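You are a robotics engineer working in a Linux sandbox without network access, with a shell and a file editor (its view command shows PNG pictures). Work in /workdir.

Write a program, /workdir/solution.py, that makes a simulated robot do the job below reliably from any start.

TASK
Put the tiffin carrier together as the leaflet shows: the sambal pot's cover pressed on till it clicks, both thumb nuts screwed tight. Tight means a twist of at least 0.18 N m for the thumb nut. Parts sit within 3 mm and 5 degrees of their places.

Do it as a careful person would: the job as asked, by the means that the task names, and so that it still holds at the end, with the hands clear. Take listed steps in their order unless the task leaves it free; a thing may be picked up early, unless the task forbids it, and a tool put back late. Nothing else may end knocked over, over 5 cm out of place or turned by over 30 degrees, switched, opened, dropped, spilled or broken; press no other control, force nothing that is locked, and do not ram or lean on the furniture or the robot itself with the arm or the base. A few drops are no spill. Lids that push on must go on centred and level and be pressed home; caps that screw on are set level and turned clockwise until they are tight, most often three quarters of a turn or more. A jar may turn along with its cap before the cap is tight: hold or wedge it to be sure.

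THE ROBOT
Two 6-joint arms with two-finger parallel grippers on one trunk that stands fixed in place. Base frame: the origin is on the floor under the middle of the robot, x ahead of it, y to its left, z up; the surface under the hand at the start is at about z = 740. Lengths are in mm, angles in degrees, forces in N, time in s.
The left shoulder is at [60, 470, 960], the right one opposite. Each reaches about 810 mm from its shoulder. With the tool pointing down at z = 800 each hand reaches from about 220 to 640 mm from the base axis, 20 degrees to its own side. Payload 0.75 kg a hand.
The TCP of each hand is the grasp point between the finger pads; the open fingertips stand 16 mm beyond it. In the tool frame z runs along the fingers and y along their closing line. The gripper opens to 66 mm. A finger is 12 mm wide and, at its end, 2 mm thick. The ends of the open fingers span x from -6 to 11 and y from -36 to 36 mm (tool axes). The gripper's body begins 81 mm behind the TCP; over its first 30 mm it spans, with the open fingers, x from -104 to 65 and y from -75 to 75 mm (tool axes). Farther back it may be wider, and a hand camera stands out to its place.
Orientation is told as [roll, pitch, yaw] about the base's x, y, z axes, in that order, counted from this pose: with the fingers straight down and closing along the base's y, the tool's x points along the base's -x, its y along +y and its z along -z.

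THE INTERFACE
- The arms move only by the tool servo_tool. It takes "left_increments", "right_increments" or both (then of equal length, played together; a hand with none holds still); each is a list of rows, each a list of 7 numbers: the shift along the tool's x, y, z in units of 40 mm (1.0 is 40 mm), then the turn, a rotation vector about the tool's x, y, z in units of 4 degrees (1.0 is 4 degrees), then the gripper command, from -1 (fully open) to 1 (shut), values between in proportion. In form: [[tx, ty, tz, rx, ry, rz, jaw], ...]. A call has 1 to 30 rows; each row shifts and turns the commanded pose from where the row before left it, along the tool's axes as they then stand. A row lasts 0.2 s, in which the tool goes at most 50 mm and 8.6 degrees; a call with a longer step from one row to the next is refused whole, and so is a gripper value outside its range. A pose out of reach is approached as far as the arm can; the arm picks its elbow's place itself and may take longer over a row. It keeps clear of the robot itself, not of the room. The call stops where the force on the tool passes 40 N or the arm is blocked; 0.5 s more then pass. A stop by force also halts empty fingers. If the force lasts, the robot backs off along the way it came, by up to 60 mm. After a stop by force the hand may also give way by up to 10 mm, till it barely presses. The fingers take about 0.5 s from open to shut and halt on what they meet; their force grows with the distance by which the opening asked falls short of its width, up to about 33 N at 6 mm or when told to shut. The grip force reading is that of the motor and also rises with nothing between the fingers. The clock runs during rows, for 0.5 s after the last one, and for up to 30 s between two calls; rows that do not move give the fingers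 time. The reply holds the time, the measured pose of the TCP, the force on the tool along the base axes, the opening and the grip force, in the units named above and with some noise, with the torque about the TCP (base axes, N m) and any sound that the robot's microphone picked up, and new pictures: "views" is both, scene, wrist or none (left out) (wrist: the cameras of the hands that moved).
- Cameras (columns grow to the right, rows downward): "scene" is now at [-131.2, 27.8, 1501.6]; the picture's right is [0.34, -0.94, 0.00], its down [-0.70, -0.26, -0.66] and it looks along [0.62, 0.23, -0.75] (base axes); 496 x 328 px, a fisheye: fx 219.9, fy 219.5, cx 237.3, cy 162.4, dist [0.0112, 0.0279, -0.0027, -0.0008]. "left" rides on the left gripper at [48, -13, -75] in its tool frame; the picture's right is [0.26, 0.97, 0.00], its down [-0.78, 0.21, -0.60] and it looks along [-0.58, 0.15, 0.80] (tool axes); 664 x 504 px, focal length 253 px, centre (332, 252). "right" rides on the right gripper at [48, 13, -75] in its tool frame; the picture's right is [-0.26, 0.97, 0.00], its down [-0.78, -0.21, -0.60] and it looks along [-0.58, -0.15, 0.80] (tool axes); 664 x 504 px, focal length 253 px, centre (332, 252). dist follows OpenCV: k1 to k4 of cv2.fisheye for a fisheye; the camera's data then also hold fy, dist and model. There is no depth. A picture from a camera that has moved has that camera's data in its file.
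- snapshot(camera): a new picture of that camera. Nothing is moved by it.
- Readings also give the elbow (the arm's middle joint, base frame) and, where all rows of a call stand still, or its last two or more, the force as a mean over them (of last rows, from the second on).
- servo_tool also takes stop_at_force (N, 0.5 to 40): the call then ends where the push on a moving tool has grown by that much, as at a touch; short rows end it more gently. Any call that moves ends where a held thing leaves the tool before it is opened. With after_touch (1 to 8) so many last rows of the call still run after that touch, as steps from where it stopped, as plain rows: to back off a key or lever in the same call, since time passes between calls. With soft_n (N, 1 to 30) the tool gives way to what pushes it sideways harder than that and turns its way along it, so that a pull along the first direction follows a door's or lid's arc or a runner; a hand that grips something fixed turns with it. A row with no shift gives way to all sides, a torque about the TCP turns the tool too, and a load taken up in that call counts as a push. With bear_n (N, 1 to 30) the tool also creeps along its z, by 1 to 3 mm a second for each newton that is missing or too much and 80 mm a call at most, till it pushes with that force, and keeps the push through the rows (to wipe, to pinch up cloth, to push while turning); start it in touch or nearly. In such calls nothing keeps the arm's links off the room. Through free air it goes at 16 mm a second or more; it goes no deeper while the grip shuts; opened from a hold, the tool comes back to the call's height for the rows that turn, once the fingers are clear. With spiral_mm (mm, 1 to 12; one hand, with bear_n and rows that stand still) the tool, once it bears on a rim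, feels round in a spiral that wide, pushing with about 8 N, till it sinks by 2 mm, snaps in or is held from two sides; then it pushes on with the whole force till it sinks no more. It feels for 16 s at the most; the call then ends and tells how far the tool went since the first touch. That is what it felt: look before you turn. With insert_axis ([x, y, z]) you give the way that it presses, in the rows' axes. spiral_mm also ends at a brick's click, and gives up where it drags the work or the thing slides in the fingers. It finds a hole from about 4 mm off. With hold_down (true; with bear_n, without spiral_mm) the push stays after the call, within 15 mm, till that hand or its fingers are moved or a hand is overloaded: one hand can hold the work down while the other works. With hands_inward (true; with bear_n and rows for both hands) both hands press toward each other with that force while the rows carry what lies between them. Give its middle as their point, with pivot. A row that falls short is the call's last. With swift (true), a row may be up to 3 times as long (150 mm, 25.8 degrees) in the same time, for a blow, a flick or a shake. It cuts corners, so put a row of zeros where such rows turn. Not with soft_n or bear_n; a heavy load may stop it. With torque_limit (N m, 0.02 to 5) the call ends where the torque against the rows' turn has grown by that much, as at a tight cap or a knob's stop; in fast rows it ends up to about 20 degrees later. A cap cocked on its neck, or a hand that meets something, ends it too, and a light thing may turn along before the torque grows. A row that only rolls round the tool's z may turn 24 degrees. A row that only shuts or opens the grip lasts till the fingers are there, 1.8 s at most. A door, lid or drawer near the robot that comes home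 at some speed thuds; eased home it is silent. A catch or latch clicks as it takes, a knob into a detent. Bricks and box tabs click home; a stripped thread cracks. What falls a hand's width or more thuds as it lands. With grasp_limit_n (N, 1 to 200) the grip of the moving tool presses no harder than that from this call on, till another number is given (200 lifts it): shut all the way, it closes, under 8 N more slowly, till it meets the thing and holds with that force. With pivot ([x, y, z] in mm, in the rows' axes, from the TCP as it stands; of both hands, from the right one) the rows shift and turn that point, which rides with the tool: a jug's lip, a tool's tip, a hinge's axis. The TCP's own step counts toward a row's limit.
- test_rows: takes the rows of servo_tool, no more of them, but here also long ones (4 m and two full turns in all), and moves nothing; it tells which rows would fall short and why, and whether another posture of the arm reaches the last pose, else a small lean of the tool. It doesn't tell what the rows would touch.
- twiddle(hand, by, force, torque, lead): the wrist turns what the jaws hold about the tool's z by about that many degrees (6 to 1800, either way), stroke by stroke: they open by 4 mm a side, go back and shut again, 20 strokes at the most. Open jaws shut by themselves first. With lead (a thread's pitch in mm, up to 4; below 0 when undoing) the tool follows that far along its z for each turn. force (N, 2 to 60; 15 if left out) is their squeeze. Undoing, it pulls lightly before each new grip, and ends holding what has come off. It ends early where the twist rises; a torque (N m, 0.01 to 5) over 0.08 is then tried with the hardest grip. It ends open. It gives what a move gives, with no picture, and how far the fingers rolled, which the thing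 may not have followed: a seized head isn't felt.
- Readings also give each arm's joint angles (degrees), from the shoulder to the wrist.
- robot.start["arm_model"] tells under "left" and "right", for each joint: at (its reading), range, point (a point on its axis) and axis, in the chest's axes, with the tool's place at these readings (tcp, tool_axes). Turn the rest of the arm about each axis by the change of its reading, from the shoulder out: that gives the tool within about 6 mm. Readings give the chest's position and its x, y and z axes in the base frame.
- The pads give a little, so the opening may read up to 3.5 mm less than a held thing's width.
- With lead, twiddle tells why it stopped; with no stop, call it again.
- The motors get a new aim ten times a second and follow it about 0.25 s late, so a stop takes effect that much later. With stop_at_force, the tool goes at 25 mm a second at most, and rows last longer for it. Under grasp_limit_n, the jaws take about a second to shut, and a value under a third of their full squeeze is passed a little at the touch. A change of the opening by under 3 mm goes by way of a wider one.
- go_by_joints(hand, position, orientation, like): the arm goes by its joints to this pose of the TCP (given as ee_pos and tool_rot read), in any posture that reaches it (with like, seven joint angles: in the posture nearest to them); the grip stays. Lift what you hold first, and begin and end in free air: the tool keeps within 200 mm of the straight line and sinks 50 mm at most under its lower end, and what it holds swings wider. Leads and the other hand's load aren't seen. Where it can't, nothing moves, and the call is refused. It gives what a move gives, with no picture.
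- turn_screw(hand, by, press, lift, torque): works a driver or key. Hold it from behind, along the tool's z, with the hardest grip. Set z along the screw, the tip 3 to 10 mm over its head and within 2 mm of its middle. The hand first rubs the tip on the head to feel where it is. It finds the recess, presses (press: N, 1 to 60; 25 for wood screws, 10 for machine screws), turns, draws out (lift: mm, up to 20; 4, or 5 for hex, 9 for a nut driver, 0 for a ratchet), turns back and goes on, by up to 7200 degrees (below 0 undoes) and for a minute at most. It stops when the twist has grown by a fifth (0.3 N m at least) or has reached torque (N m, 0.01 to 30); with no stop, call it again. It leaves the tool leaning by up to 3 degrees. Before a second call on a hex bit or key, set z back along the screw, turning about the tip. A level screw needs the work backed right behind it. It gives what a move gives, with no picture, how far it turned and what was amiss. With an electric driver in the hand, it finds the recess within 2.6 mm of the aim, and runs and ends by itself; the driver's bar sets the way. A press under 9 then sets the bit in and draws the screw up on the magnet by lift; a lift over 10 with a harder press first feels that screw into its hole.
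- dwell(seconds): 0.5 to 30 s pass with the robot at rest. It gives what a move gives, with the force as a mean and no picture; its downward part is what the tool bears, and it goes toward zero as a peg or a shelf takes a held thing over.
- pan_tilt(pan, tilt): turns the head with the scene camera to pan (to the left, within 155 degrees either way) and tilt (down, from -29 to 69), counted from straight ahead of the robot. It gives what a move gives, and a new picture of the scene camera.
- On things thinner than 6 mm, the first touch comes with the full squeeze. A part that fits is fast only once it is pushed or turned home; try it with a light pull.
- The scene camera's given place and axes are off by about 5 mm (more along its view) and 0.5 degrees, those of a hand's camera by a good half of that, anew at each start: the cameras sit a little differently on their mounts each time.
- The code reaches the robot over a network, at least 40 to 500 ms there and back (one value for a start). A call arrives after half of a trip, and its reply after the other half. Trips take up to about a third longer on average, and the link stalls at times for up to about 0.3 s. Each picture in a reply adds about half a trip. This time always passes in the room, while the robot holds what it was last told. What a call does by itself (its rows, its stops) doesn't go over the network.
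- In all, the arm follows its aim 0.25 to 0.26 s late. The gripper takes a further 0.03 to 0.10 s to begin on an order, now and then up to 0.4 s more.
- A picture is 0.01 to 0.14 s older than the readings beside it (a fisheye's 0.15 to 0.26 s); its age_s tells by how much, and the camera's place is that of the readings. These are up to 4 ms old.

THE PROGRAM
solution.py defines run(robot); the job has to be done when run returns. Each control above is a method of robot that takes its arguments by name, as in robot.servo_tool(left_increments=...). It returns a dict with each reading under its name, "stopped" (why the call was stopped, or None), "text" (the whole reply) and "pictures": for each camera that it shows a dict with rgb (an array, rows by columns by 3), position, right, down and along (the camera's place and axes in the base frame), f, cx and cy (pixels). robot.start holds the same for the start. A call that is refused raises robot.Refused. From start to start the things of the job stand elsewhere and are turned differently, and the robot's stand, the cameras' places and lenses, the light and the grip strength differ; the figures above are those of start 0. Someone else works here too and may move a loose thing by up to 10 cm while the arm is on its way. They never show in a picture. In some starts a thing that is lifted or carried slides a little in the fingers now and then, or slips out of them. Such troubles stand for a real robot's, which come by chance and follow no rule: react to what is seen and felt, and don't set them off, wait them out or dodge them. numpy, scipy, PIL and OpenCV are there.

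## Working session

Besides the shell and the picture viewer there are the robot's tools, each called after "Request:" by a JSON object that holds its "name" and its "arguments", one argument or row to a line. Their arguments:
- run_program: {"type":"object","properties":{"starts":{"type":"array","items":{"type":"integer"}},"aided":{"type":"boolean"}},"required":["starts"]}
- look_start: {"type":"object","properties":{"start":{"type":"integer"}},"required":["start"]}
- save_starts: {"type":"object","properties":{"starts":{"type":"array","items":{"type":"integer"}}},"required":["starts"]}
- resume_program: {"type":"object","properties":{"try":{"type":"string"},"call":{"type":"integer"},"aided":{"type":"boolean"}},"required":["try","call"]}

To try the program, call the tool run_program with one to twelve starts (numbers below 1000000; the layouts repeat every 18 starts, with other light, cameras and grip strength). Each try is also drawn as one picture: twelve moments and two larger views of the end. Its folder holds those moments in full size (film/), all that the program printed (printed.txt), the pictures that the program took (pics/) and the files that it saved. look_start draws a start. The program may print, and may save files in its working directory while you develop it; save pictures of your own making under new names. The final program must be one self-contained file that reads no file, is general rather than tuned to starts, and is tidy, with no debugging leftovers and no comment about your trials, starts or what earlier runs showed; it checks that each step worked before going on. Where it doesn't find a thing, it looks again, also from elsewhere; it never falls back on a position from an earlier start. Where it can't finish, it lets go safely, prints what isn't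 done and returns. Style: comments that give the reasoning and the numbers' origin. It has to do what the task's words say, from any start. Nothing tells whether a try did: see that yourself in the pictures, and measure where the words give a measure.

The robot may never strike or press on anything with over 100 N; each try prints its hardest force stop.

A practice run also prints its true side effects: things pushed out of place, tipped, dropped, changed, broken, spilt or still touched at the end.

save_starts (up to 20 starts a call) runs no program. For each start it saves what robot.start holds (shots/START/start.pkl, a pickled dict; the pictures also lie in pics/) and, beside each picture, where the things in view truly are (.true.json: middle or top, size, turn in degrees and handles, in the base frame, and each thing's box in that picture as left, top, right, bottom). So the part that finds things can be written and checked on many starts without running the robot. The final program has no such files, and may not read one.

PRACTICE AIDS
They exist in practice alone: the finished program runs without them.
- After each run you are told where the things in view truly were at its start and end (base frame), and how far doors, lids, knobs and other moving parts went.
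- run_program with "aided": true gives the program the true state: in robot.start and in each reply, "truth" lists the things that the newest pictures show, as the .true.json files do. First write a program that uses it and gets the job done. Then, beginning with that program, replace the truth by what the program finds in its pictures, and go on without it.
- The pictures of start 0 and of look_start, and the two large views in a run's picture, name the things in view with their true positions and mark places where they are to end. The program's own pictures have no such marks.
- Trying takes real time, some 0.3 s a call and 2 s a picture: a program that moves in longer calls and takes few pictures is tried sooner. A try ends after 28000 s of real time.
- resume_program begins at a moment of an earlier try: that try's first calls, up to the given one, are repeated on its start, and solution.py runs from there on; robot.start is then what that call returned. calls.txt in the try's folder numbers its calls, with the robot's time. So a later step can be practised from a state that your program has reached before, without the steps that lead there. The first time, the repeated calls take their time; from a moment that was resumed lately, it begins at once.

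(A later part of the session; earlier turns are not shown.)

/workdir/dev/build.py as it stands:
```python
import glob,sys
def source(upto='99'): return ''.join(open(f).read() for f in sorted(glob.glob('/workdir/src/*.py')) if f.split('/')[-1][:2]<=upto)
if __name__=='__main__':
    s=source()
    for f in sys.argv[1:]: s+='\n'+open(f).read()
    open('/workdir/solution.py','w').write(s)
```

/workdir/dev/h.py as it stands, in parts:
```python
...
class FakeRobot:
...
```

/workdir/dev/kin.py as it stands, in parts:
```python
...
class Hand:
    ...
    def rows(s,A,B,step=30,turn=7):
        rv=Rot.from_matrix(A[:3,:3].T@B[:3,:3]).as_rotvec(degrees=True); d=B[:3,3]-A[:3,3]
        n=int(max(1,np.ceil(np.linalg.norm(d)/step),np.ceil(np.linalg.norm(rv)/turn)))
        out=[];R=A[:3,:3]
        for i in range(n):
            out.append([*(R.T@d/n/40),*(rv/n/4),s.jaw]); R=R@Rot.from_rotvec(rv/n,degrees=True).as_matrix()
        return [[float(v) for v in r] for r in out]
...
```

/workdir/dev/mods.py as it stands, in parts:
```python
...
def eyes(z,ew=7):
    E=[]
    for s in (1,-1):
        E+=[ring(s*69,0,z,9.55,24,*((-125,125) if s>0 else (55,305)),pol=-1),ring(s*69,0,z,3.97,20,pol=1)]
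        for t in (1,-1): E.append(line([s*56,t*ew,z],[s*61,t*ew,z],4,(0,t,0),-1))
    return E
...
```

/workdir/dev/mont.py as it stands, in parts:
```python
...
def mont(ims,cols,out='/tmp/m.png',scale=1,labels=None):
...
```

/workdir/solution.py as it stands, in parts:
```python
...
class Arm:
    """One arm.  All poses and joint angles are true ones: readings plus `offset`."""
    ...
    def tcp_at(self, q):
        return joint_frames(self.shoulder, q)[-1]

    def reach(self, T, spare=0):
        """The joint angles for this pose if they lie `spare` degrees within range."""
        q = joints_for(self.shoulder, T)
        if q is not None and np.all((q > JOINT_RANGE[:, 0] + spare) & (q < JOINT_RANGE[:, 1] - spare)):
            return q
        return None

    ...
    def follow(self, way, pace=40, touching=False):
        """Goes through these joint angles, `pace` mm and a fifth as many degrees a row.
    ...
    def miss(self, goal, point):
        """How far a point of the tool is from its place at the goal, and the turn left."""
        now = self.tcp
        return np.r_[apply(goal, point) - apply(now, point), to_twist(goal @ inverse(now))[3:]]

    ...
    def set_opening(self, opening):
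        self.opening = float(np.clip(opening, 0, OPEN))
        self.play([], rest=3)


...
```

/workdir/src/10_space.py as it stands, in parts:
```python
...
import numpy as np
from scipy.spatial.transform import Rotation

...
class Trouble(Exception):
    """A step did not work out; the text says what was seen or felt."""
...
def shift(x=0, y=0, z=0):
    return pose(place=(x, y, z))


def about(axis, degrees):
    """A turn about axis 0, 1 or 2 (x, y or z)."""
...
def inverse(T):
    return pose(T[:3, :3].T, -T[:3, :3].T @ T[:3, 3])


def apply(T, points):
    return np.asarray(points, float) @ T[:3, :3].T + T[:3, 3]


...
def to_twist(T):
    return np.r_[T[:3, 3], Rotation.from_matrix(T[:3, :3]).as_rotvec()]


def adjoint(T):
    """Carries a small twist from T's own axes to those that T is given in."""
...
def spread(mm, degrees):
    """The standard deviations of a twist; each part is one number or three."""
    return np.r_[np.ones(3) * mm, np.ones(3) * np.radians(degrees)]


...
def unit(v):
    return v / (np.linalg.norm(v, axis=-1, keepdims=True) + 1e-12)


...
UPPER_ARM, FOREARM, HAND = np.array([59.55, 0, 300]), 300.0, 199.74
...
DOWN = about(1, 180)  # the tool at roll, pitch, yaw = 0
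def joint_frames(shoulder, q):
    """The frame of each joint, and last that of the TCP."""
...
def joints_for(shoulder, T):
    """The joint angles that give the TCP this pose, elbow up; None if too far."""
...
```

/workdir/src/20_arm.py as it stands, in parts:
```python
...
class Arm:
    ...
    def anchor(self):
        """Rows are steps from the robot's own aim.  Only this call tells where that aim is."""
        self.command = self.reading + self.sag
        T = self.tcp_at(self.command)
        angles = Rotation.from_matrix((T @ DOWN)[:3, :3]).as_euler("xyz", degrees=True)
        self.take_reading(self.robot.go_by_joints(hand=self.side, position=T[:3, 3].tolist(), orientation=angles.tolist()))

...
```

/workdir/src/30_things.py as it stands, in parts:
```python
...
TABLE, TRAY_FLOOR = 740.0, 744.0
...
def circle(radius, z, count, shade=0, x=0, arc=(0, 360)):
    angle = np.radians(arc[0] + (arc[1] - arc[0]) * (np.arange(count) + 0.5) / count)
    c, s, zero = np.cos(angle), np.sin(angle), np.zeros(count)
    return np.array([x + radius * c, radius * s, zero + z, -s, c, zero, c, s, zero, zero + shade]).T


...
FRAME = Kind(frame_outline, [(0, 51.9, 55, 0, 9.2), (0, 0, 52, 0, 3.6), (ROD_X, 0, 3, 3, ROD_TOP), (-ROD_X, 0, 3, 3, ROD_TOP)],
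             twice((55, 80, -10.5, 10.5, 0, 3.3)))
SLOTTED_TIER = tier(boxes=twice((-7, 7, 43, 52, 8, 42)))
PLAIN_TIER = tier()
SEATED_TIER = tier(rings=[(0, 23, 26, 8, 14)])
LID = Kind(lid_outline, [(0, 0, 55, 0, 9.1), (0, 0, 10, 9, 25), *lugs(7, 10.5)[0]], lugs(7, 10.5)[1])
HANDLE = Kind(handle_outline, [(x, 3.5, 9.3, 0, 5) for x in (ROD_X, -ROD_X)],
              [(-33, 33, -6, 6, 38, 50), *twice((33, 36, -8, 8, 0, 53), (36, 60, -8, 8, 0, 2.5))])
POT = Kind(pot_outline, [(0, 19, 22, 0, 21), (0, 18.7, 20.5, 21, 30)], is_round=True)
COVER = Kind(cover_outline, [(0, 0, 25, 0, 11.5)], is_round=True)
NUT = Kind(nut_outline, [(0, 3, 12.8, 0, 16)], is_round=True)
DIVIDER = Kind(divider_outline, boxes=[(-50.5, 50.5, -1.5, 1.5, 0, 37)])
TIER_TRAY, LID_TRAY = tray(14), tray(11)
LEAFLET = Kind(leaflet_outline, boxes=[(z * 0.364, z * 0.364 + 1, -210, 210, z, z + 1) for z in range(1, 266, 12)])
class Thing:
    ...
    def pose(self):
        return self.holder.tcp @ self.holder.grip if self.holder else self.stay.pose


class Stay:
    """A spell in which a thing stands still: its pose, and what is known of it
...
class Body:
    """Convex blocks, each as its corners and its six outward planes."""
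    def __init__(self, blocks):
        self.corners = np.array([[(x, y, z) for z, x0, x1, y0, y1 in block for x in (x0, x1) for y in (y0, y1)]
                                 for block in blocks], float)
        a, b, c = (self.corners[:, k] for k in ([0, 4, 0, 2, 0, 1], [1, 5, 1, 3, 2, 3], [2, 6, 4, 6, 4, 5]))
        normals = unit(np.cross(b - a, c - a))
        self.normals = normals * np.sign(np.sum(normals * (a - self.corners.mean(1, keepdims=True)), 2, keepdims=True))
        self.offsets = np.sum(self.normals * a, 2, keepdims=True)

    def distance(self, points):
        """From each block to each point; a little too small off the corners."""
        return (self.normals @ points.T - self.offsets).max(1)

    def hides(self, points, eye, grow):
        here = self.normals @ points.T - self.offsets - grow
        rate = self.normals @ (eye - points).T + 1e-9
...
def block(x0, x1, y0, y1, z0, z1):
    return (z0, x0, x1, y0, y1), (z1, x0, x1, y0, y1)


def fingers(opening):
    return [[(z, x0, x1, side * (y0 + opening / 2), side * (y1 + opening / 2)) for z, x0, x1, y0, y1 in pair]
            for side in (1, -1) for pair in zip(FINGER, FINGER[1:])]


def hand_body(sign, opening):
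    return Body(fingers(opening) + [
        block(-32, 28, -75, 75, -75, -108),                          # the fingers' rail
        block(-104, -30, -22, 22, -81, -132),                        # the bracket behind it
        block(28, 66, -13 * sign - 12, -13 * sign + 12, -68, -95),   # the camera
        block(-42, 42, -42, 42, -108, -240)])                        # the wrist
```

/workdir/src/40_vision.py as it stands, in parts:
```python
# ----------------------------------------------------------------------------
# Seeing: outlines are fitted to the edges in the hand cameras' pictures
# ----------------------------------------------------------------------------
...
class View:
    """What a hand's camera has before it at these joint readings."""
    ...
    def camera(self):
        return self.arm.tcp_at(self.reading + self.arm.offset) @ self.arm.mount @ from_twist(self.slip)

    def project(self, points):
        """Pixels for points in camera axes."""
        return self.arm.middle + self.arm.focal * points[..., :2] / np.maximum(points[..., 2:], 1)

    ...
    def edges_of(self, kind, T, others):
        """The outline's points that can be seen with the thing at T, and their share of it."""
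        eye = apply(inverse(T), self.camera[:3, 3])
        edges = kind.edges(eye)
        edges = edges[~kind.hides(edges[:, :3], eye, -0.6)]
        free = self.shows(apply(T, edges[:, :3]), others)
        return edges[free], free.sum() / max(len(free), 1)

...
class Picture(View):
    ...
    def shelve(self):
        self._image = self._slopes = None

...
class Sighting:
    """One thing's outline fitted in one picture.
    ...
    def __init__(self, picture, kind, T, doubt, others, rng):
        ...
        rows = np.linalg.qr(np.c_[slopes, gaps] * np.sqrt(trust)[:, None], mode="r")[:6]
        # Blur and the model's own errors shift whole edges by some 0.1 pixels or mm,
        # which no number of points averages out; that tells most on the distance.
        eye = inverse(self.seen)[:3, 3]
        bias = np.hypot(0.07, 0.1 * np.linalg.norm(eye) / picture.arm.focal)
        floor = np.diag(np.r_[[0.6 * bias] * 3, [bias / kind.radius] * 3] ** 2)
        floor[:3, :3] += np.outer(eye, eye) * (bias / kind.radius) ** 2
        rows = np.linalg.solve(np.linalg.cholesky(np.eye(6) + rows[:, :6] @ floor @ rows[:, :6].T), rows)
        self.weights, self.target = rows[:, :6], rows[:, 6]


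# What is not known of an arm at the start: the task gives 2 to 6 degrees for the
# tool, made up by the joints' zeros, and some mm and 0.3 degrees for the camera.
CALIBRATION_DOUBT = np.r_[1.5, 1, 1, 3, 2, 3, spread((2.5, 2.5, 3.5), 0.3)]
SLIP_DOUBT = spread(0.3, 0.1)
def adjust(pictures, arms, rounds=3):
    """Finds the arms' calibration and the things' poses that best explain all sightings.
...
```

```bash
cd /workdir; python3 - <<'E'
s=open('/workdir/src/30_things.py').read()
s=s.replace('''        self.offsets = np.sum(self.normals * a, 2, keepdims=True)
''','''        self.offsets = np.sum(self.normals * a, 2, keepdims=True)

    @property
    def points(self):
        """A grid of points through each block."""
        z, x, y = (np.c_[np.linspace(1, 0, n), np.linspace(0, 1, n)] for n in (4, 4, 6))
        return np.einsum("ai,bj,ck,nijkd->nabcd", z, x, y, self.corners.reshape(-1, 2, 2, 2, 3)).reshape(-1, 3)
''')
open('/workdir/src/30_things.py','w').write(s)
s=open('/workdir/src/10_space.py').read()
s=s.replace("from scipy.spatial.transform","from scipy.spatial import cKDTree\nfrom scipy.spatial.transform")
open('/workdir/src/10_space.py','w').write(s)
E
cat > src/50_room.py <<'E'


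# ----------------------------------------------------------------------------
# Keeping clear, and getting about
# ----------------------------------------------------------------------------

FOREARM_POINTS = Body([block(0, FOREARM, -45, 45, -45, 45)]).points


class Clearance:
    """Tells for joint angles how near the arm, and its load, come to anything else.

    `shapes` are pairs of a kind and a pose; `load` is such a pair in tool axes."""

    def __init__(self, arm, opening, shapes, other=None, load=None):
        self.arm, self.body = arm, hand_body(arm.sign, opening)
        clouds = [apply(T, kind.points) for kind, T in shapes] + [np.zeros((1, 3))]
        if other:
            frames = joint_frames(other.shoulder, other.q)
            clouds += [apply(frames[-1], hand_body(other.sign, other.width + 30).points), apply(frames[2], FOREARM_POINTS)]
        self.points = np.vstack(clouds)
        self.tree = cKDTree(self.points)
        self.load = apply(load[1], load[0].points[::2]) if load else np.zeros((1, 3))

    def of_hand(self, T):
        """The hand's part, without the table.  Its bulk is less well known than
        the fingers are, and swings wider, so it is taken as 5 mm larger."""
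        local = apply(inverse(T), self.points)
        local = local[np.all(np.abs(local + [20, 0, 110]) < [130, 120, 170], axis=1)]
        if not len(local):
            return 40.0
        gaps = self.body.distance(local).min(1)
        return min(gaps[:-4].min(), gaps[-4:].min() - 5, 40.0)

    def __call__(self, q):
        frames = joint_frames(self.arm.shoulder, q)
        corners = apply(frames[-1], self.body.corners.reshape(-1, 3))
        load = apply(frames[-1], self.load)
        near, _ = self.tree.query(np.vstack([load, apply(frames[2], FOREARM_POINTS[::3])]), distance_upper_bound=40)
        # The table lies below, the robot's trunk behind x = 110, the room's walls beyond the table.
        x, y, z = np.vstack([corners, load]).T
        return min(self.of_hand(frames[-1]), near.min(), z.min() - TRAY_FLOOR, x.min() - 110, 820 - x.max(), 640 - np.abs(y).max())

    def along(self, way):
        """The least clearance on the way through these joint angles."""
        least = 40.0
        for a, b in zip(way, way[1:]):
            # A degree of each joint moves the hand by at most about so many mm.
            count = int(np.linalg.norm((b - a) * [11, 11, 8, 4, 4, 2]) / 18) + 1
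            for k in range(count):
                least = min(least, self(a + (b - a) * (k + 1) / count))
                if least < 0:
                    return least
        return least


def raised(arm, q, height):
    """The joint angles for the same pose lifted to this height, and drawn in as far as that needs."""
    T = arm.tcp_at(q)
    T[2, 3] = max(T[2, 3], height)
    inward = unit((arm.shoulder - T[:3, 3]) * [1, 1, 0])
    found = (arm.reach(shift(*inward * mm) @ T) for mm in range(0, 200, 10))
    return next((q for q in found if q is not None), q)


def route(arm, goal, clearance):
    """Joint angles to pass on the way to the goal's: the shortest way that keeps 20 mm
    clear, or else the clearest.  None if every way comes too near to something."""
    start, ways = arm.q, [[goal]]
    for height in (860, 930, 1000, 1070):
        up, over = raised(arm, start, height), raised(arm, goal, height)
        drawn_in = (up + over) / 2 + [0, -25, 20, 0, 5, 0]
        ways += [[up, goal], [over, goal], [up, over, goal], [up, drawn_in, over, goal]]
    enough = min(20, clearance(start) - 1, clearance(goal) - 1)
    best, most = None, min(8, enough - 3)
    for way in ways:
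        least = clearance.along([start, *way])
        if least > most:
            best, most = way, least
        if most >= enough:
            break
    return best


# ----------------------------------------------------------------------------
# The room: the arms, the things, and the pictures that tell where they are
# ----------------------------------------------------------------------------

# This line of sight from a hand's camera (tool axes) passes well clear of the fingers.
SIGHT = unit(np.array([-0.27, 0, 0.96]))
CALIBRATED = spread(0.7, 0.3)   # how far a calibrated camera may be from where it is thought to be


class Room:
    def __init__(self, robot):
        self.robot = robot
        self.arms = [Arm(robot, "left"), Arm(robot, "right")]
        self.things, self.pictures = [], []
        self.rng = np.random.default_rng(0)

    def other(self, arm):
        return self.arms[arm is self.arms[0]]

    def known(self, *but):
        return [thing for thing in self.things if thing.stay and thing not in but]

    def shapes(self, *but):
        return [(thing.kind, thing.pose) for thing in self.known(*but)]

    def clearance(self, arm):
        return Clearance(arm, max(arm.width, arm.opening), self.shapes(arm.held), self.other(arm),
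                         arm.held and (arm.held.kind, arm.grip))

    def travel(self, arm, goal):
        """Takes the arm to these joint angles; the other arm makes way if it must."""
        way = route(arm, goal, self.clearance(arm))
        if way is None and not self.is_parked(self.other(arm)):
            self.park(self.other(arm))
            way = route(arm, goal, self.clearance(arm))
        if way is None:
            raise Trouble(f"there is no clear way for the {arm.side} arm")
        for q in way:
            if np.abs(q - arm.q).max() > 0.3:
                arm.follow([q])

    @staticmethod
    def parking(arm):
        """High over the arm's own corner of the table."""
        return shift(310, 400 * arm.sign, 1020) @ DOWN

    def is_parked(self, arm):
        return np.linalg.norm(arm.miss(self.parking(arm))[:3]) < 40

    def park(self, arm):
        if not self.is_parked(arm):
            way = route(arm, joints_for(arm.shoulder, self.parking(arm)), self.clearance(arm))
            if way is None:
                raise Trouble(f"there is no clear way back for the {arm.side} arm")
            for q in way:
                arm.follow([q])

    def photograph(self, arm):
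        picture = Picture(arm, self.robot.snapshot(camera=arm.side)["pictures"][arm.side], self.arms)
        self.pictures.append(picture)
        return picture

    def sight(self, picture, thing, doubt, camera_doubt=CALIBRATED):
        """Fits the thing's outline near its supposed pose; keeps the fit if it is a good one."""
        carry = adjoint(inverse(thing.stay.pose) @ picture.camera)
        sighting = Sighting(picture, thing.kind, thing.stay.pose, carry * camera_doubt ** 2 @ carry.T + np.diag(doubt ** 2),
                            self.known(thing), self.rng)
        sighting.stay, sighting.thing = thing.stay, thing
        if sighting.is_good:
            picture.sightings.append(sighting)
        return sighting

    def viewpoint(self, arm, point, things, earlier=(), distances=(130, 190)):
        """Joint angles from which the arm's camera sees much of the things round a point,
        from near by and from another side than the `earlier` camera places."""
        toward = point - arm.shoulder
        facing_it = about(2, np.degrees(np.arctan2(toward[1], toward[0])))
        choices = []
        for lean, side, yaw, far in itertools.product((0, 20, 40, 60), (-35, 0, 35), range(-135, 180, 45), distances):
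            turn = (facing_it @ about(1, -lean) @ about(0, side) @ about(2, yaw) @ DOWN)[:3, :3]
            q = arm.reach(pose(turn, point - turn @ (arm.mount[:3, 3] + far * SIGHT)), 3)
            if q is not None:
                # Lines of sight 50 degrees apart fix a point about as well in depth as across.
                apart = min([np.linalg.norm(unit(point - eye) - turn @ SIGHT) for eye in earlier] + [0.85])
                choices.append((apart - far / 400 - np.abs(q - arm.q).sum() / 700, q))
        clearance, best, most, tested = self.clearance(arm), None, -np.inf, 0
        for merit, q in sorted(choices, key=lambda choice: -choice[0]):
            if merit + 1.5 < most or tested == 25:
                break
            if clearance(q) > 18:
                view, tested = View(arm, q - arm.offset, self.arms), tested + 1
                shares = [view.edges_of(thing.kind, thing.pose, self.known(thing))[1] for thing in things]
                if merit + 1.5 * np.mean(shares) > most:
                    best, most = q, merit + 1.5 * np.mean(shares)
        return best
E
python3 - <<'E'
s=open('/workdir/src/40_vision.py').read()
s=s.replace('''        self.weights, self.target = rows[:, :6], rows[:, 6]
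''','''        self.weights, self.target = rows[:, :6], rows[:, 6]

    @property
    def is_good(self):
        return self.match > 0.55 and self.share > 0.25
''')
open('/workdir/src/40_vision.py','w').write(s)
E
cat > dev/aid.py <<'E'
# ---- development only: truth-based start ----
import pickle,time,os
np.set_printoptions(precision=2, suppress=True, linewidth=170)
LOG=open('log.txt','w')
def log(*a): print(*a,file=LOG,flush=True)
KINDS={'tiffin frame':FRAME,'green tiffin tier':SLOTTED_TIER,'yellow tiffin tier':PLAIN_TIER,'pink tiffin tier':SEATED_TIER,'tier divider':DIVIDER,'sambal pot':POT,'sambal pot cover':COVER,'tiffin lid':LID,'tiffin handle':HANDLE,'thumb nut':NUT,'black tier tray':TIER_TRAY,'black lid tray':LID_TRAY,'tiffin leaflet':LEAFLET}
def truepose(t):
    n=t['name']; y=t['yaw']+(90 if n in('tier divider','black tier tray','black lid tray','tiffin leaflet') else 0)
    T=shift(*t['centre'][:2],t['centre'][2]-t['size'][2]/2 if t['tilt'] else t['foot_top_z'][0])@about(2,y)
    return T@shift(-96.5) if n=='tiffin leaflet' else T
class Spy:
    def __init__(s,robot): s.robot=robot; s.start=robot.start; s.truth={}; s.note(robot.start); s.n=0
    def note(s,r):
        for t in r.get('truth') or []:
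            s.truth[(t['name'],tuple(np.round(np.array(t['centre'])/20)) if t['name']=='thumb nut' else 0)]=t
        s.last=r
    def __getattr__(s,name):
        f=getattr(s.robot,name)
        if name=='Refused': return f
        def g(**k):
            r=f(**k); s.note(r); s.n+=1; return r
        return g
SURVEY_DEV=[(330,300,1010,0,0,0),(430,300,1010,0,5,0),(420,430,1000,-90,-5,0),(440,280,1000,-90,12,0),(400,150,1010,-50,12,0),(330,110,1010,0,0,-15),(480,130,1020,0,15,-15)]
def truth_start(robot):
    room=Room(Spy(robot))
    for a in room.arms: a.anchor()
    for a in room.arms: room.park(a)
    for a in room.arms:
        for x,y,z,yaw,tl,roll in SURVEY_DEV:
            q=a.reach(shift(x,y*a.sign,z)@about(2,yaw*a.sign)@about(1,-tl)@about(0,roll*a.sign)@DOWN)
            a.follow([q]); room.photograph(a)
        room.park(a)
    for t in room.robot.truth.values():
        th=Thing(t['name'],KINDS[t['name']]); th.stay=Stay(truepose(t),spread(.5,(1.5,1.5,.5) if t['tilt'] else (.3,.3,.5))); room.things.append(th)
    for stage in range(3):
        for p in room.pictures:
            p.sightings=[]
            for th in room.things:
                if th.kind in (SLOTTED_TIER,PLAIN_TIER,SEATED_TIER,LID) and np.linalg.norm(th.pose[:3,3]-p.camera[:3,3])<480:
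                    s=room.sight(p,th,spread(.5,.5),spread(*[(5,3),(1,.5),(.5,.2)][stage]))
                    if s.is_good and s.share<.5: p.sightings.pop()
            p.shelve()
        adjust(room.pictures,room.arms,12 if stage==0 else 4)
    S=[s for p in room.pictures for s in p.sightings]
    log(len(S),'match %.2f misfit %.1f'%(np.median([s.match for s in S]),np.median([s.misfit for s in S])),*[np.r_[a.offset,to_twist(inverse(a.told_mount)@a.mount)[:3]] for a in room.arms])
    return room
def named(room,key): return [t for t in room.things if t.name.endswith(key)]
def dump(room,name='room.pkl'):
    r=room.robot; room.robot=None
    for a in room.arms: a.robot=None; a.reply={k:v for k,v in a.reply.items() if k!='pictures'}
    P=[dict(side=p.arm.side,reading=p.reading,slip=p.slip,rgb=p.rgb,tag=getattr(p,'tag',''),width=getattr(p,'width',66),screens=[(o.side,q) for o,q,b in p.screens]) for p in room.pictures]
    pickle.dump(dict(start={k:v for k,v in r.start.items()},pics=P,cal=[(a.offset,a.mount) for a in room.arms],things=[(t.name,t.pose) for t in room.known()]),open(name,'wb'))
    room.robot=r
    for a in room.arms: a.robot=r
E
cat > dev/probe3.py <<'E'
def run(robot):
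    room=truth_start(robot)
    for key in ['frame','handle','pot','cover','nut','divider','green tiffin tier','pink tiffin tier']:
        th=named(room,key)[0]; c=apply(th.pose,(0,0,th.kind.height/2))
        arm=min(room.arms,key=lambda a:np.linalg.norm(a.shoulder-c)); eyes=[]
        for k in range(5):
            t0=time.process_time()
            q=room.viewpoint(arm,c,[th],eyes,(110,150) if key!='frame' else (170,210))
            if q is None: log(key,'no view'); break
            t1=time.process_time()
            try: room.travel(arm,q)
            except Trouble as e: log(key,e); break
            p=room.photograph(arm); p.tag=key; eyes.append(p.camera[:3,3])
            for o in room.known():
                if o.kind in (SLOTTED_TIER,PLAIN_TIER,SEATED_TIER,LID): room.sight(p,o,spread(.3,.3))
            p.shelve(); log(key,k,arm.side,np.round(q),'cpu %.2f %.2f'%(t1-t0,time.process_time()-t1),arm.reply['t'],[(s.thing.name[:5],round(s.match,2)) for s in p.sightings])
        room.park(arm)
    adjust(room.pictures,room.arms,4)
    # one hand as seen by the other
    L,R=room.arms
    for yaw,op in [(0,66),(90,66),(180,10),(-90,10),(45,10)]:
        q=L.reach(shift(300,120,1000)@about(2,yaw)@DOWN)
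        if q is None: continue
        room.travel(L,q); L.set_opening(op)
        room.travel(R,R.reach(shift(290,-90,1040)@about(2,90)@about(1,-50)@DOWN)); p=room.photograph(R); p.tag='hand'; p.width=L.width
        p=room.photograph(L); p.tag='own'; p.width=L.width
    dump(room)
E
python3 dev/build.py dev/aid.py dev/probe3.py; python3 -c "import ast;ast.parse(open('/workdir/solution.py').read())"
```

```text
(no output)
```

Request:
{"name": "run_program", "arguments": {
  "starts": [4,9],
  "aided": true
}}

```text
start 4: the program ran to its end; ended at 363 s after 188 calls; force stops 0; side effects: none; picture: runs/008_start4/film.png
truly, at the start (base frame, mm): tiffin frame middle [431.0, -37.0, 824.0], turned -75.0 degrees; green tiffin tier middle [364.0, 316.0, 769.0], turned -82.0 degrees; yellow tiffin tier middle [507.0, 315.0, 769.0], turned 100.0 degrees; pink tiffin tier middle [403.0, -237.0, 769.0], turned 178.0 degrees; tier divider middle [386.0, 178.0, 762.0], turned -82.0 degrees; sambal pot middle [485.0, 166.0, 759.0], turned 35.0 degrees; tiffin lid middle [438.0, -416.0, 757.0], turned 70.0 degrees; tiffin handle middle [604.0, -440.0, 769.0], turned 137.0 degrees; sambal pot cover middle [581.0, -197.0, 750.0], turned 160.0 degrees; thumb nut middle [329.0, 130.0, 752.0], turned 94.0 degrees; thumb nut middle [323.0, -106.0, 748.0], turned 155.0 degrees; black lid tray middle [456.0, -324.0, 745.0], turned -92.0 degrees; tiffin leaflet middle [731.0, -53.0, 873.0], turned -91.0 degrees; black tier tray middle [445.0, 267.0, 747.0], turned -82.0 degrees
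truly, at the end (base frame, mm): tiffin frame middle [431.0, -37.0, 824.0], turned -75.0 degrees; green tiffin tier middle [364.0, 316.0, 769.0], turned -82.0 degrees; yellow tiffin tier middle [507.0, 315.0, 769.0], turned 100.0 degrees; pink tiffin tier middle [403.0, -237.0, 769.0], turned 178.0 degrees; tier divider middle [386.0, 178.0, 762.0], turned -82.0 degrees; sambal pot middle [485.0, 166.0, 759.0], turned 35.0 degrees; tiffin lid middle [438.0, -416.0, 757.0], turned 70.0 degrees; tiffin handle middle [604.0, -440.0, 769.0], turned 137.0 degrees; sambal pot cover middle [581.0, -197.0, 750.0], turned 160.0 degrees; thumb nut middle [329.0, 130.0, 752.0], turned 94.0 degrees; thumb nut middle [323.0, -106.0, 748.0], turned 155.0 degrees; black tier tray middle [445.0, 267.0, 747.0], turned -82.0 degrees; black lid tray middle [456.0, -324.0, 745.0], turned -92.0 degrees

start 9: the program ran to its end; ended at 393 s after 188 calls; force stops 0; side effects: none; picture: runs/008_start9/film.png
truly, at the start (base frame, mm): tiffin frame middle [413.0, -20.0, 824.0], turned -94.0 degrees; green tiffin tier middle [308.0, 359.0, 769.0], turned -93.0 degrees; yellow tiffin tier middle [454.0, 352.0, 769.0], turned -93.0 degrees; pink tiffin tier middle [346.0, -218.0, 769.0], turned 137.0 degrees; tier divider middle [305.0, 219.0, 762.0], turned -93.0 degrees; sambal pot middle [471.0, 167.0, 759.0], turned 38.0 degrees; tiffin lid middle [332.0, -388.0, 757.0], turned -179.0 degrees; tiffin handle middle [561.0, -298.0, 769.0], turned 172.0 degrees; sambal pot cover middle [484.0, -367.0, 750.0], turned 4.0 degrees; thumb nut middle [300.0, -26.0, 748.0], turned -136.0 degrees; thumb nut middle [507.0, 61.0, 748.0], turned -11.0 degrees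; black tier tray middle [378.0, 296.0, 747.0], turned -93.0 degrees; black lid tray middle [386.0, -312.0, 745.0], turned -89.0 degrees; tiffin leaflet middle [677.0, -15.0, 873.0], turned -86.0 degrees
truly, at the end (base frame, mm): tiffin frame middle [413.0, -20.0, 824.0], turned -94.0 degrees; green tiffin tier middle [308.0, 359.0, 769.0], turned -93.0 degrees; yellow tiffin tier middle [454.0, 352.0, 769.0], turned -93.0 degrees; pink tiffin tier middle [346.0, -218.0, 769.0], turned 137.0 degrees; tier divider middle [305.0, 219.0, 762.0], turned -93.0 degrees; sambal pot middle [471.0, 167.0, 759.0], turned 38.0 degrees; tiffin lid middle [332.0, -388.0, 757.0], turned -179.0 degrees; sambal pot cover middle [464.0, -425.0, 750.0], turned 5.0 degrees; thumb nut middle [300.0, -26.0, 748.0], turned -136.0 degrees; thumb nut middle [507.0, 61.0, 748.0], turned -11.0 degrees; black tier tray middle [378.0, 296.0, 747.0], turned -93.0 degrees; black lid tray middle [386.0, -312.0, 745.0], turned -89.0 degrees; tiffin leaflet middle [677.0, -15.0, 873.0], turned -86.0 degrees
```

```bash
cd /workdir; cat runs/008_start4/log.txt | cut -c1-200 | head -30; cat >> dev/h.py <<'E'
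def loadroom(run,name='room.pkl'):
    D=pickle.load(open(f'/workdir/runs/{run}/{name}','rb')); room=Room(FakeRobot(D['start']))
    for a,(o,m) in zip(room.arms,D['cal']): a.offset,a.mount=o,m
    for n,T in D['things']:
        th=Thing(n,KINDS[n]); th.stay=Stay(T,spread(1,1)); room.things.append(th)
    for p in D['pics']:
        a=room.arms[p['side']=='right']; o=room.other(a); a.width=p['width'] if p['tag']!='hand' else 66; o.width=p['width']; o.reading=p['screens'][0][1]
        P=Picture.__new__(Picture); View.__init__(P,a,p['reading'],room.arms); P.rgb=p['rgb']; P.sightings=[]; P.slip=p['slip']; P.tag=p['tag']; P.shelve(); room.pictures.append(P)
    return room
def named(room,key): return [t for t in room.things if t.name.endswith(key)]
def crop(pic,th,size=400,pad=8,dots=True):
    u=pic.project(apply(inverse(pic.camera)@th.pose,th.kind.points))
    lo=np.maximum(u.min(0).astype(int)-pad,0); hi=np.minimum(u.max(0).astype(int)+pad,pic.arm.size)
    S=size/(hi-lo).max(); im=cv2.resize((255*(pic.rgb[lo[1]:hi[1],lo[0]:hi[0]]/255.)**.6).astype(np.uint8),None,fx=S,fy=S,interpolation=cv2.INTER_CUBIC)
    if dots:
        e,_=pic.edges_of(th.kind,th.pose,[]); u=pic.project(apply(inverse(pic.camera)@th.pose,e[:,:3]))
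        for x in (u-lo+.5)*S-.5: cv2.circle(im,tuple(int(v) for v in np.round(x*16)),16,(0,255,255),-1,cv2.LINE_AA,4)
    return im[::-1,::-1]
E
cat > /tmp/a.py <<'E'
exec(open('/workdir/dev/h.py').read())
room=loadroom('008_start4'); ims=[]
for key in ['frame','handle','pot']:
    for p in room.pictures:
        if p.tag==key: ims.append(crop(p,named(room,key)[0]))
mont(ims,5)
E
python3 /tmp/a.py
```

```text
18 match 0.90 misfit 1.3 [ 1.6   0.33 -0.08 -4.04  0.65  1.1   1.96  0.67  2.13] [-0.35 -0.07  0.12  0.71 -0.17 -1.42 -3.19  3.29  1.35]
frame 0 right [49. 27. -5.  0. 49. 44.] cpu 0.07 0.20 57.1 [('pink ', np.float64(0.89))]
frame 1 right [ 20.  30.  23.  92.  58. -76.] cpu 0.12 0.38 63.1 [('yello', np.float64(0.56))]
frame 2 right [ 49.  55. -60.   0.  95. -90.] cpu 0.09 0.26 71.3 []
frame 3 right [ 50.  48. -55.  -0.  97.  91.] cpu 0.06 0.16 79.4 [('pink ', np.float64(0.94))]
frame 4 right [ 72.  37. -18. -42.  73. 132.] cpu 0.07 0.29 84.6 [('pink ', np.float64(0.9))]
handle 0 right [  3.  49. -34.   0.  75. -45.] cpu 0.12 0.09 93.3 []
handle 1 right [ 19.  53. -33. -34.  82. 160.] cpu 0.09 0.14 102.4 []
handle 2 right [  3.  44. -25.  -0.  71. 135.] cpu 0.06 0.20 106.0 [('tiffi', np.float64(1.0))]
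handle 3 right [ 21.  40.  -5. -48.  59. 142.] cpu 0.09 0.23 111.4 []
handle 4 right [ 2. 30.  6.  0. 35. 89.] cpu 0.08 0.17 115.3 []
pot 0 left [-34.  29.   8.  -1.  33.   2.] cpu 0.09 0.21 122.8 [('yello', np.float64(0.84))]
pot 1 left [ -36.   40.  -15.    0.   66. -135.] cpu 0.05 0.20 128.5 [('green', np.float64(0.88)), ('yello', np.float64(0.94))]
pot 2 left [ -19.   48.  -22.  -34.   78. -107.] cpu 0.07 0.20 132.2 [('green', np.float64(0.88)), ('yello', np.float64(0.91))]
pot 3 left [-17.  41.  -5. -48.  59.  98.] cpu 0.07 0.34 143.1 [('pink ', np.float64(0.63)), ('tiffi', np.float64(0.81))]
pot 4 left [-55.  39.   1.  49.  57. 168.] cpu 0.06 0.41 153.8 [('green', np.float64(0.83)), ('yello', np.float64(0.85))]
cover 0 right [ 27.  41. -11.   0.  41.  -1.] cpu 0.04 0.09 169.2 []
cover 1 right [   9.   46.   -4.   70.   49. -127.] cpu 0.08 0.21 174.1 [('yello', np.float64(0.67))]
cover 2 right [  29.   61.  -55.    0.   84. -134.] cpu 0.05 0.23 180.1 [('pink ', np.float64(0.93))]
cover 3 right [  29.   40.  -10.   -1.   40. -133.] cpu 0.09 0.19 182.1 [('pink ', np.float64(0.93))]
cover 4 right [ 28.  41. -12.  -0.  41. -89.] cpu 0.09 0.21 186.0 [('green', np.float64(0.66)), ('yello', np.float64(0.74))]
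nut 0 left [-53.  29.   6.  -0.  55.  89.] cpu 0.14 0.09 196.9 []
nut 1 left [-32.  39.  -1. -35.  70.  82.] cpu 0.12 0.23 201.2 [('pink ', np.float64(0.58))]
nut 2 left [-72.  39.   1.  35.  69.  96.] cpu 0.11 0.27 208.8 [('green', np.float64(0.99))]
nut 3 left [-51.  17.  29.  -0.  23.  46.] cpu 0.13 0.21 213.8 [('pink ', np.float64(0.63))]
nut 4 left [-51.  16.  34.  -1.  20. -88.] cpu 0.14 0.20 220.9 [('green', np.float64(0.93)), ('yello', np.float64(0.89))]
divider 0 left [-41.  28.   5.  -0.  57.   1.] cpu 0.05 0.18 227.6 [('green', np.float64(0.83))]
divider 1 left [-19.  30.  17. -52.  54. 110.] cpu 0.04 0.24 232.6 [('pink ', np.float64(0.69))]
divider 2 left [-43.  27.   6.  -0.  56. 133.] cpu 0.05 0.16 238.1 []
divider 3 left [-62.  38.  -1.  35.  70.  97.] cpu 0.04 0.15 240.6 [('green', np.float64(0.93))]
```

View /tmp/m.png

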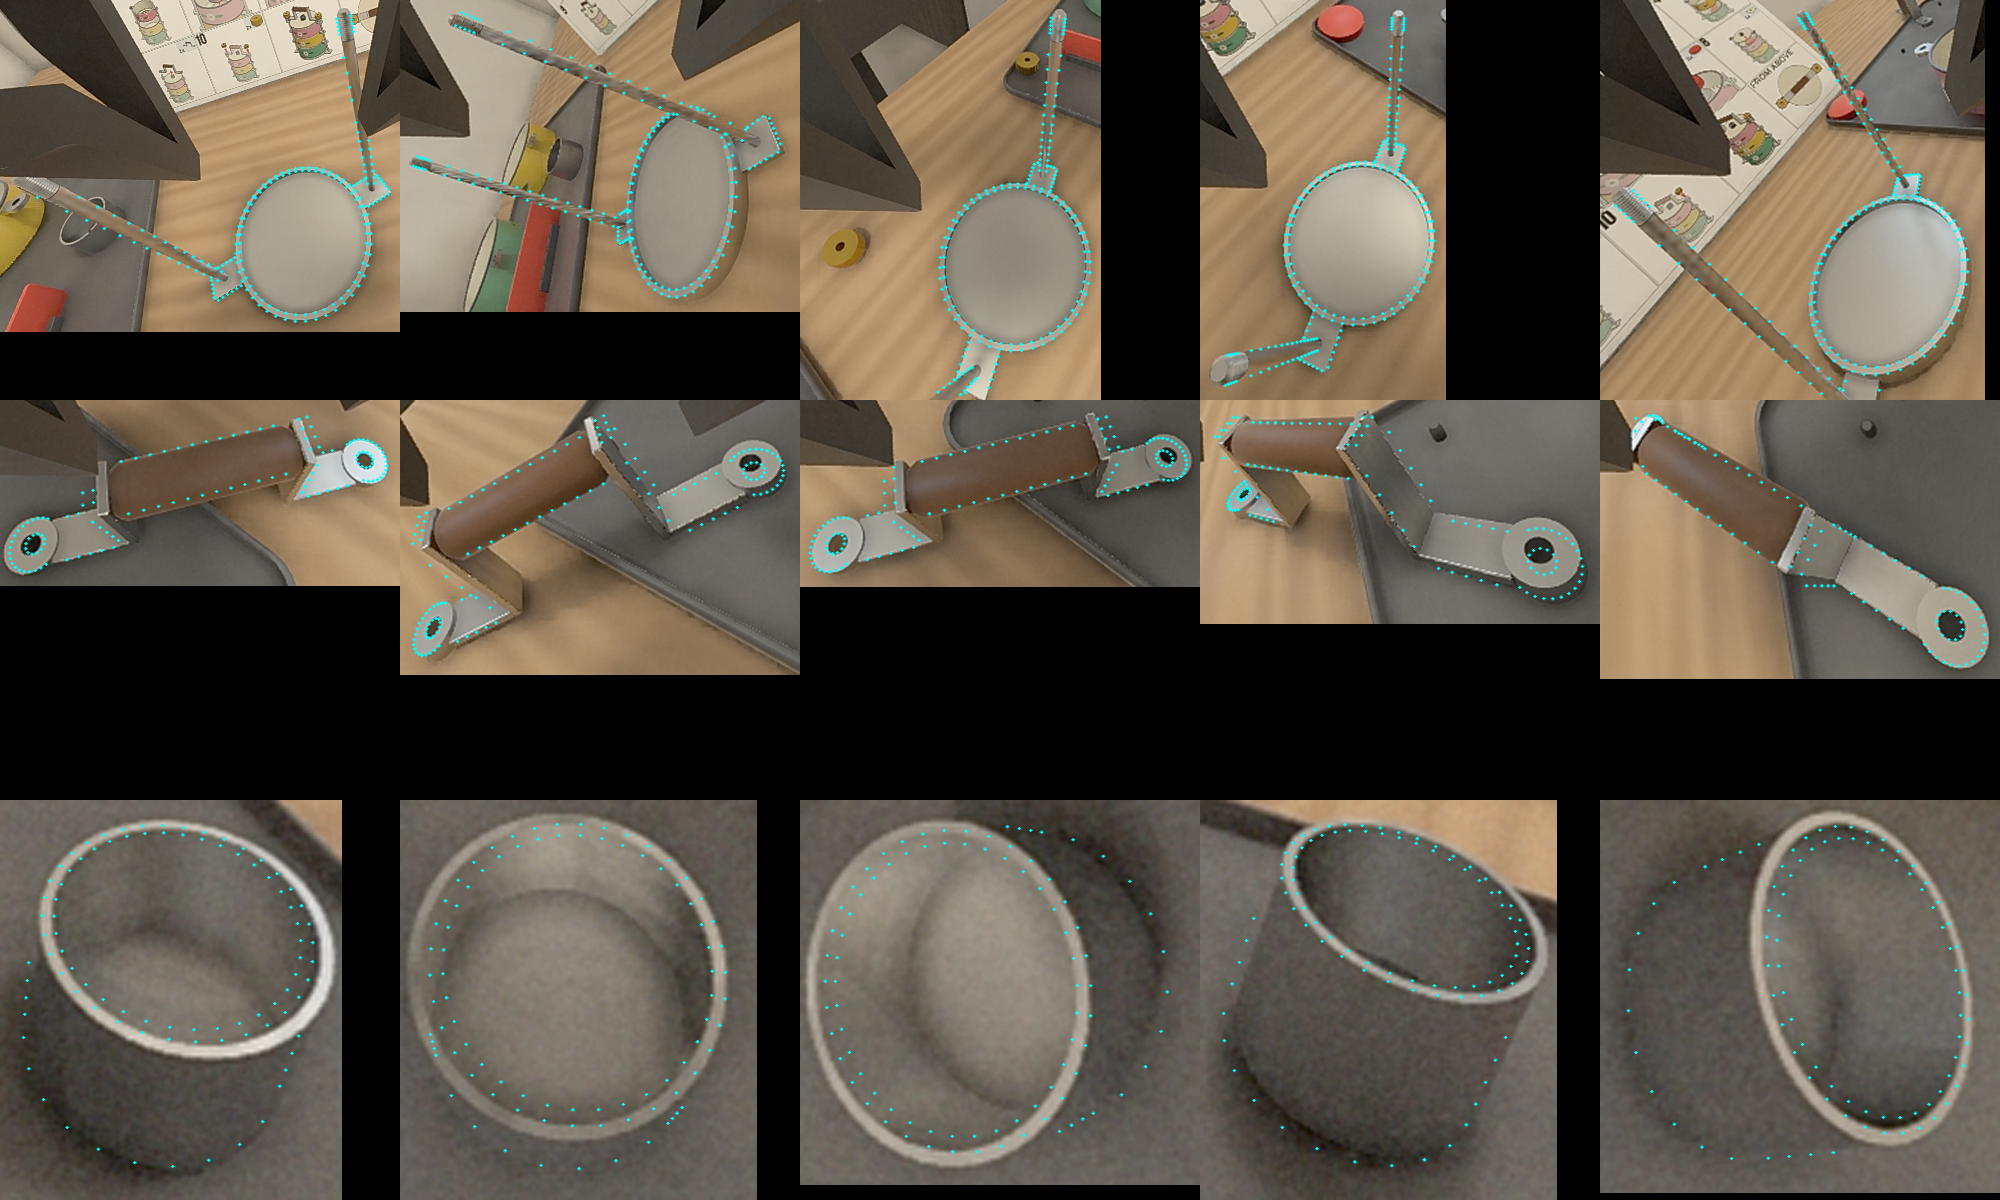

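```bash
cd /workdir; cat > /tmp/a.py <<'E'
exec(open('/workdir/dev/h.py').read())
room=loadroom('008_start4'); ims=[]
for key in ['cover','nut','divider','green tiffin tier','pink tiffin tier']:
    for p in room.pictures:
        if p.tag==key: ims.append(crop(p,named(room,key)[0],size=330,dots='tier' not in key))
mont(ims,5)
E
python3 /tmp/a.py
```

```text
(no output)
```

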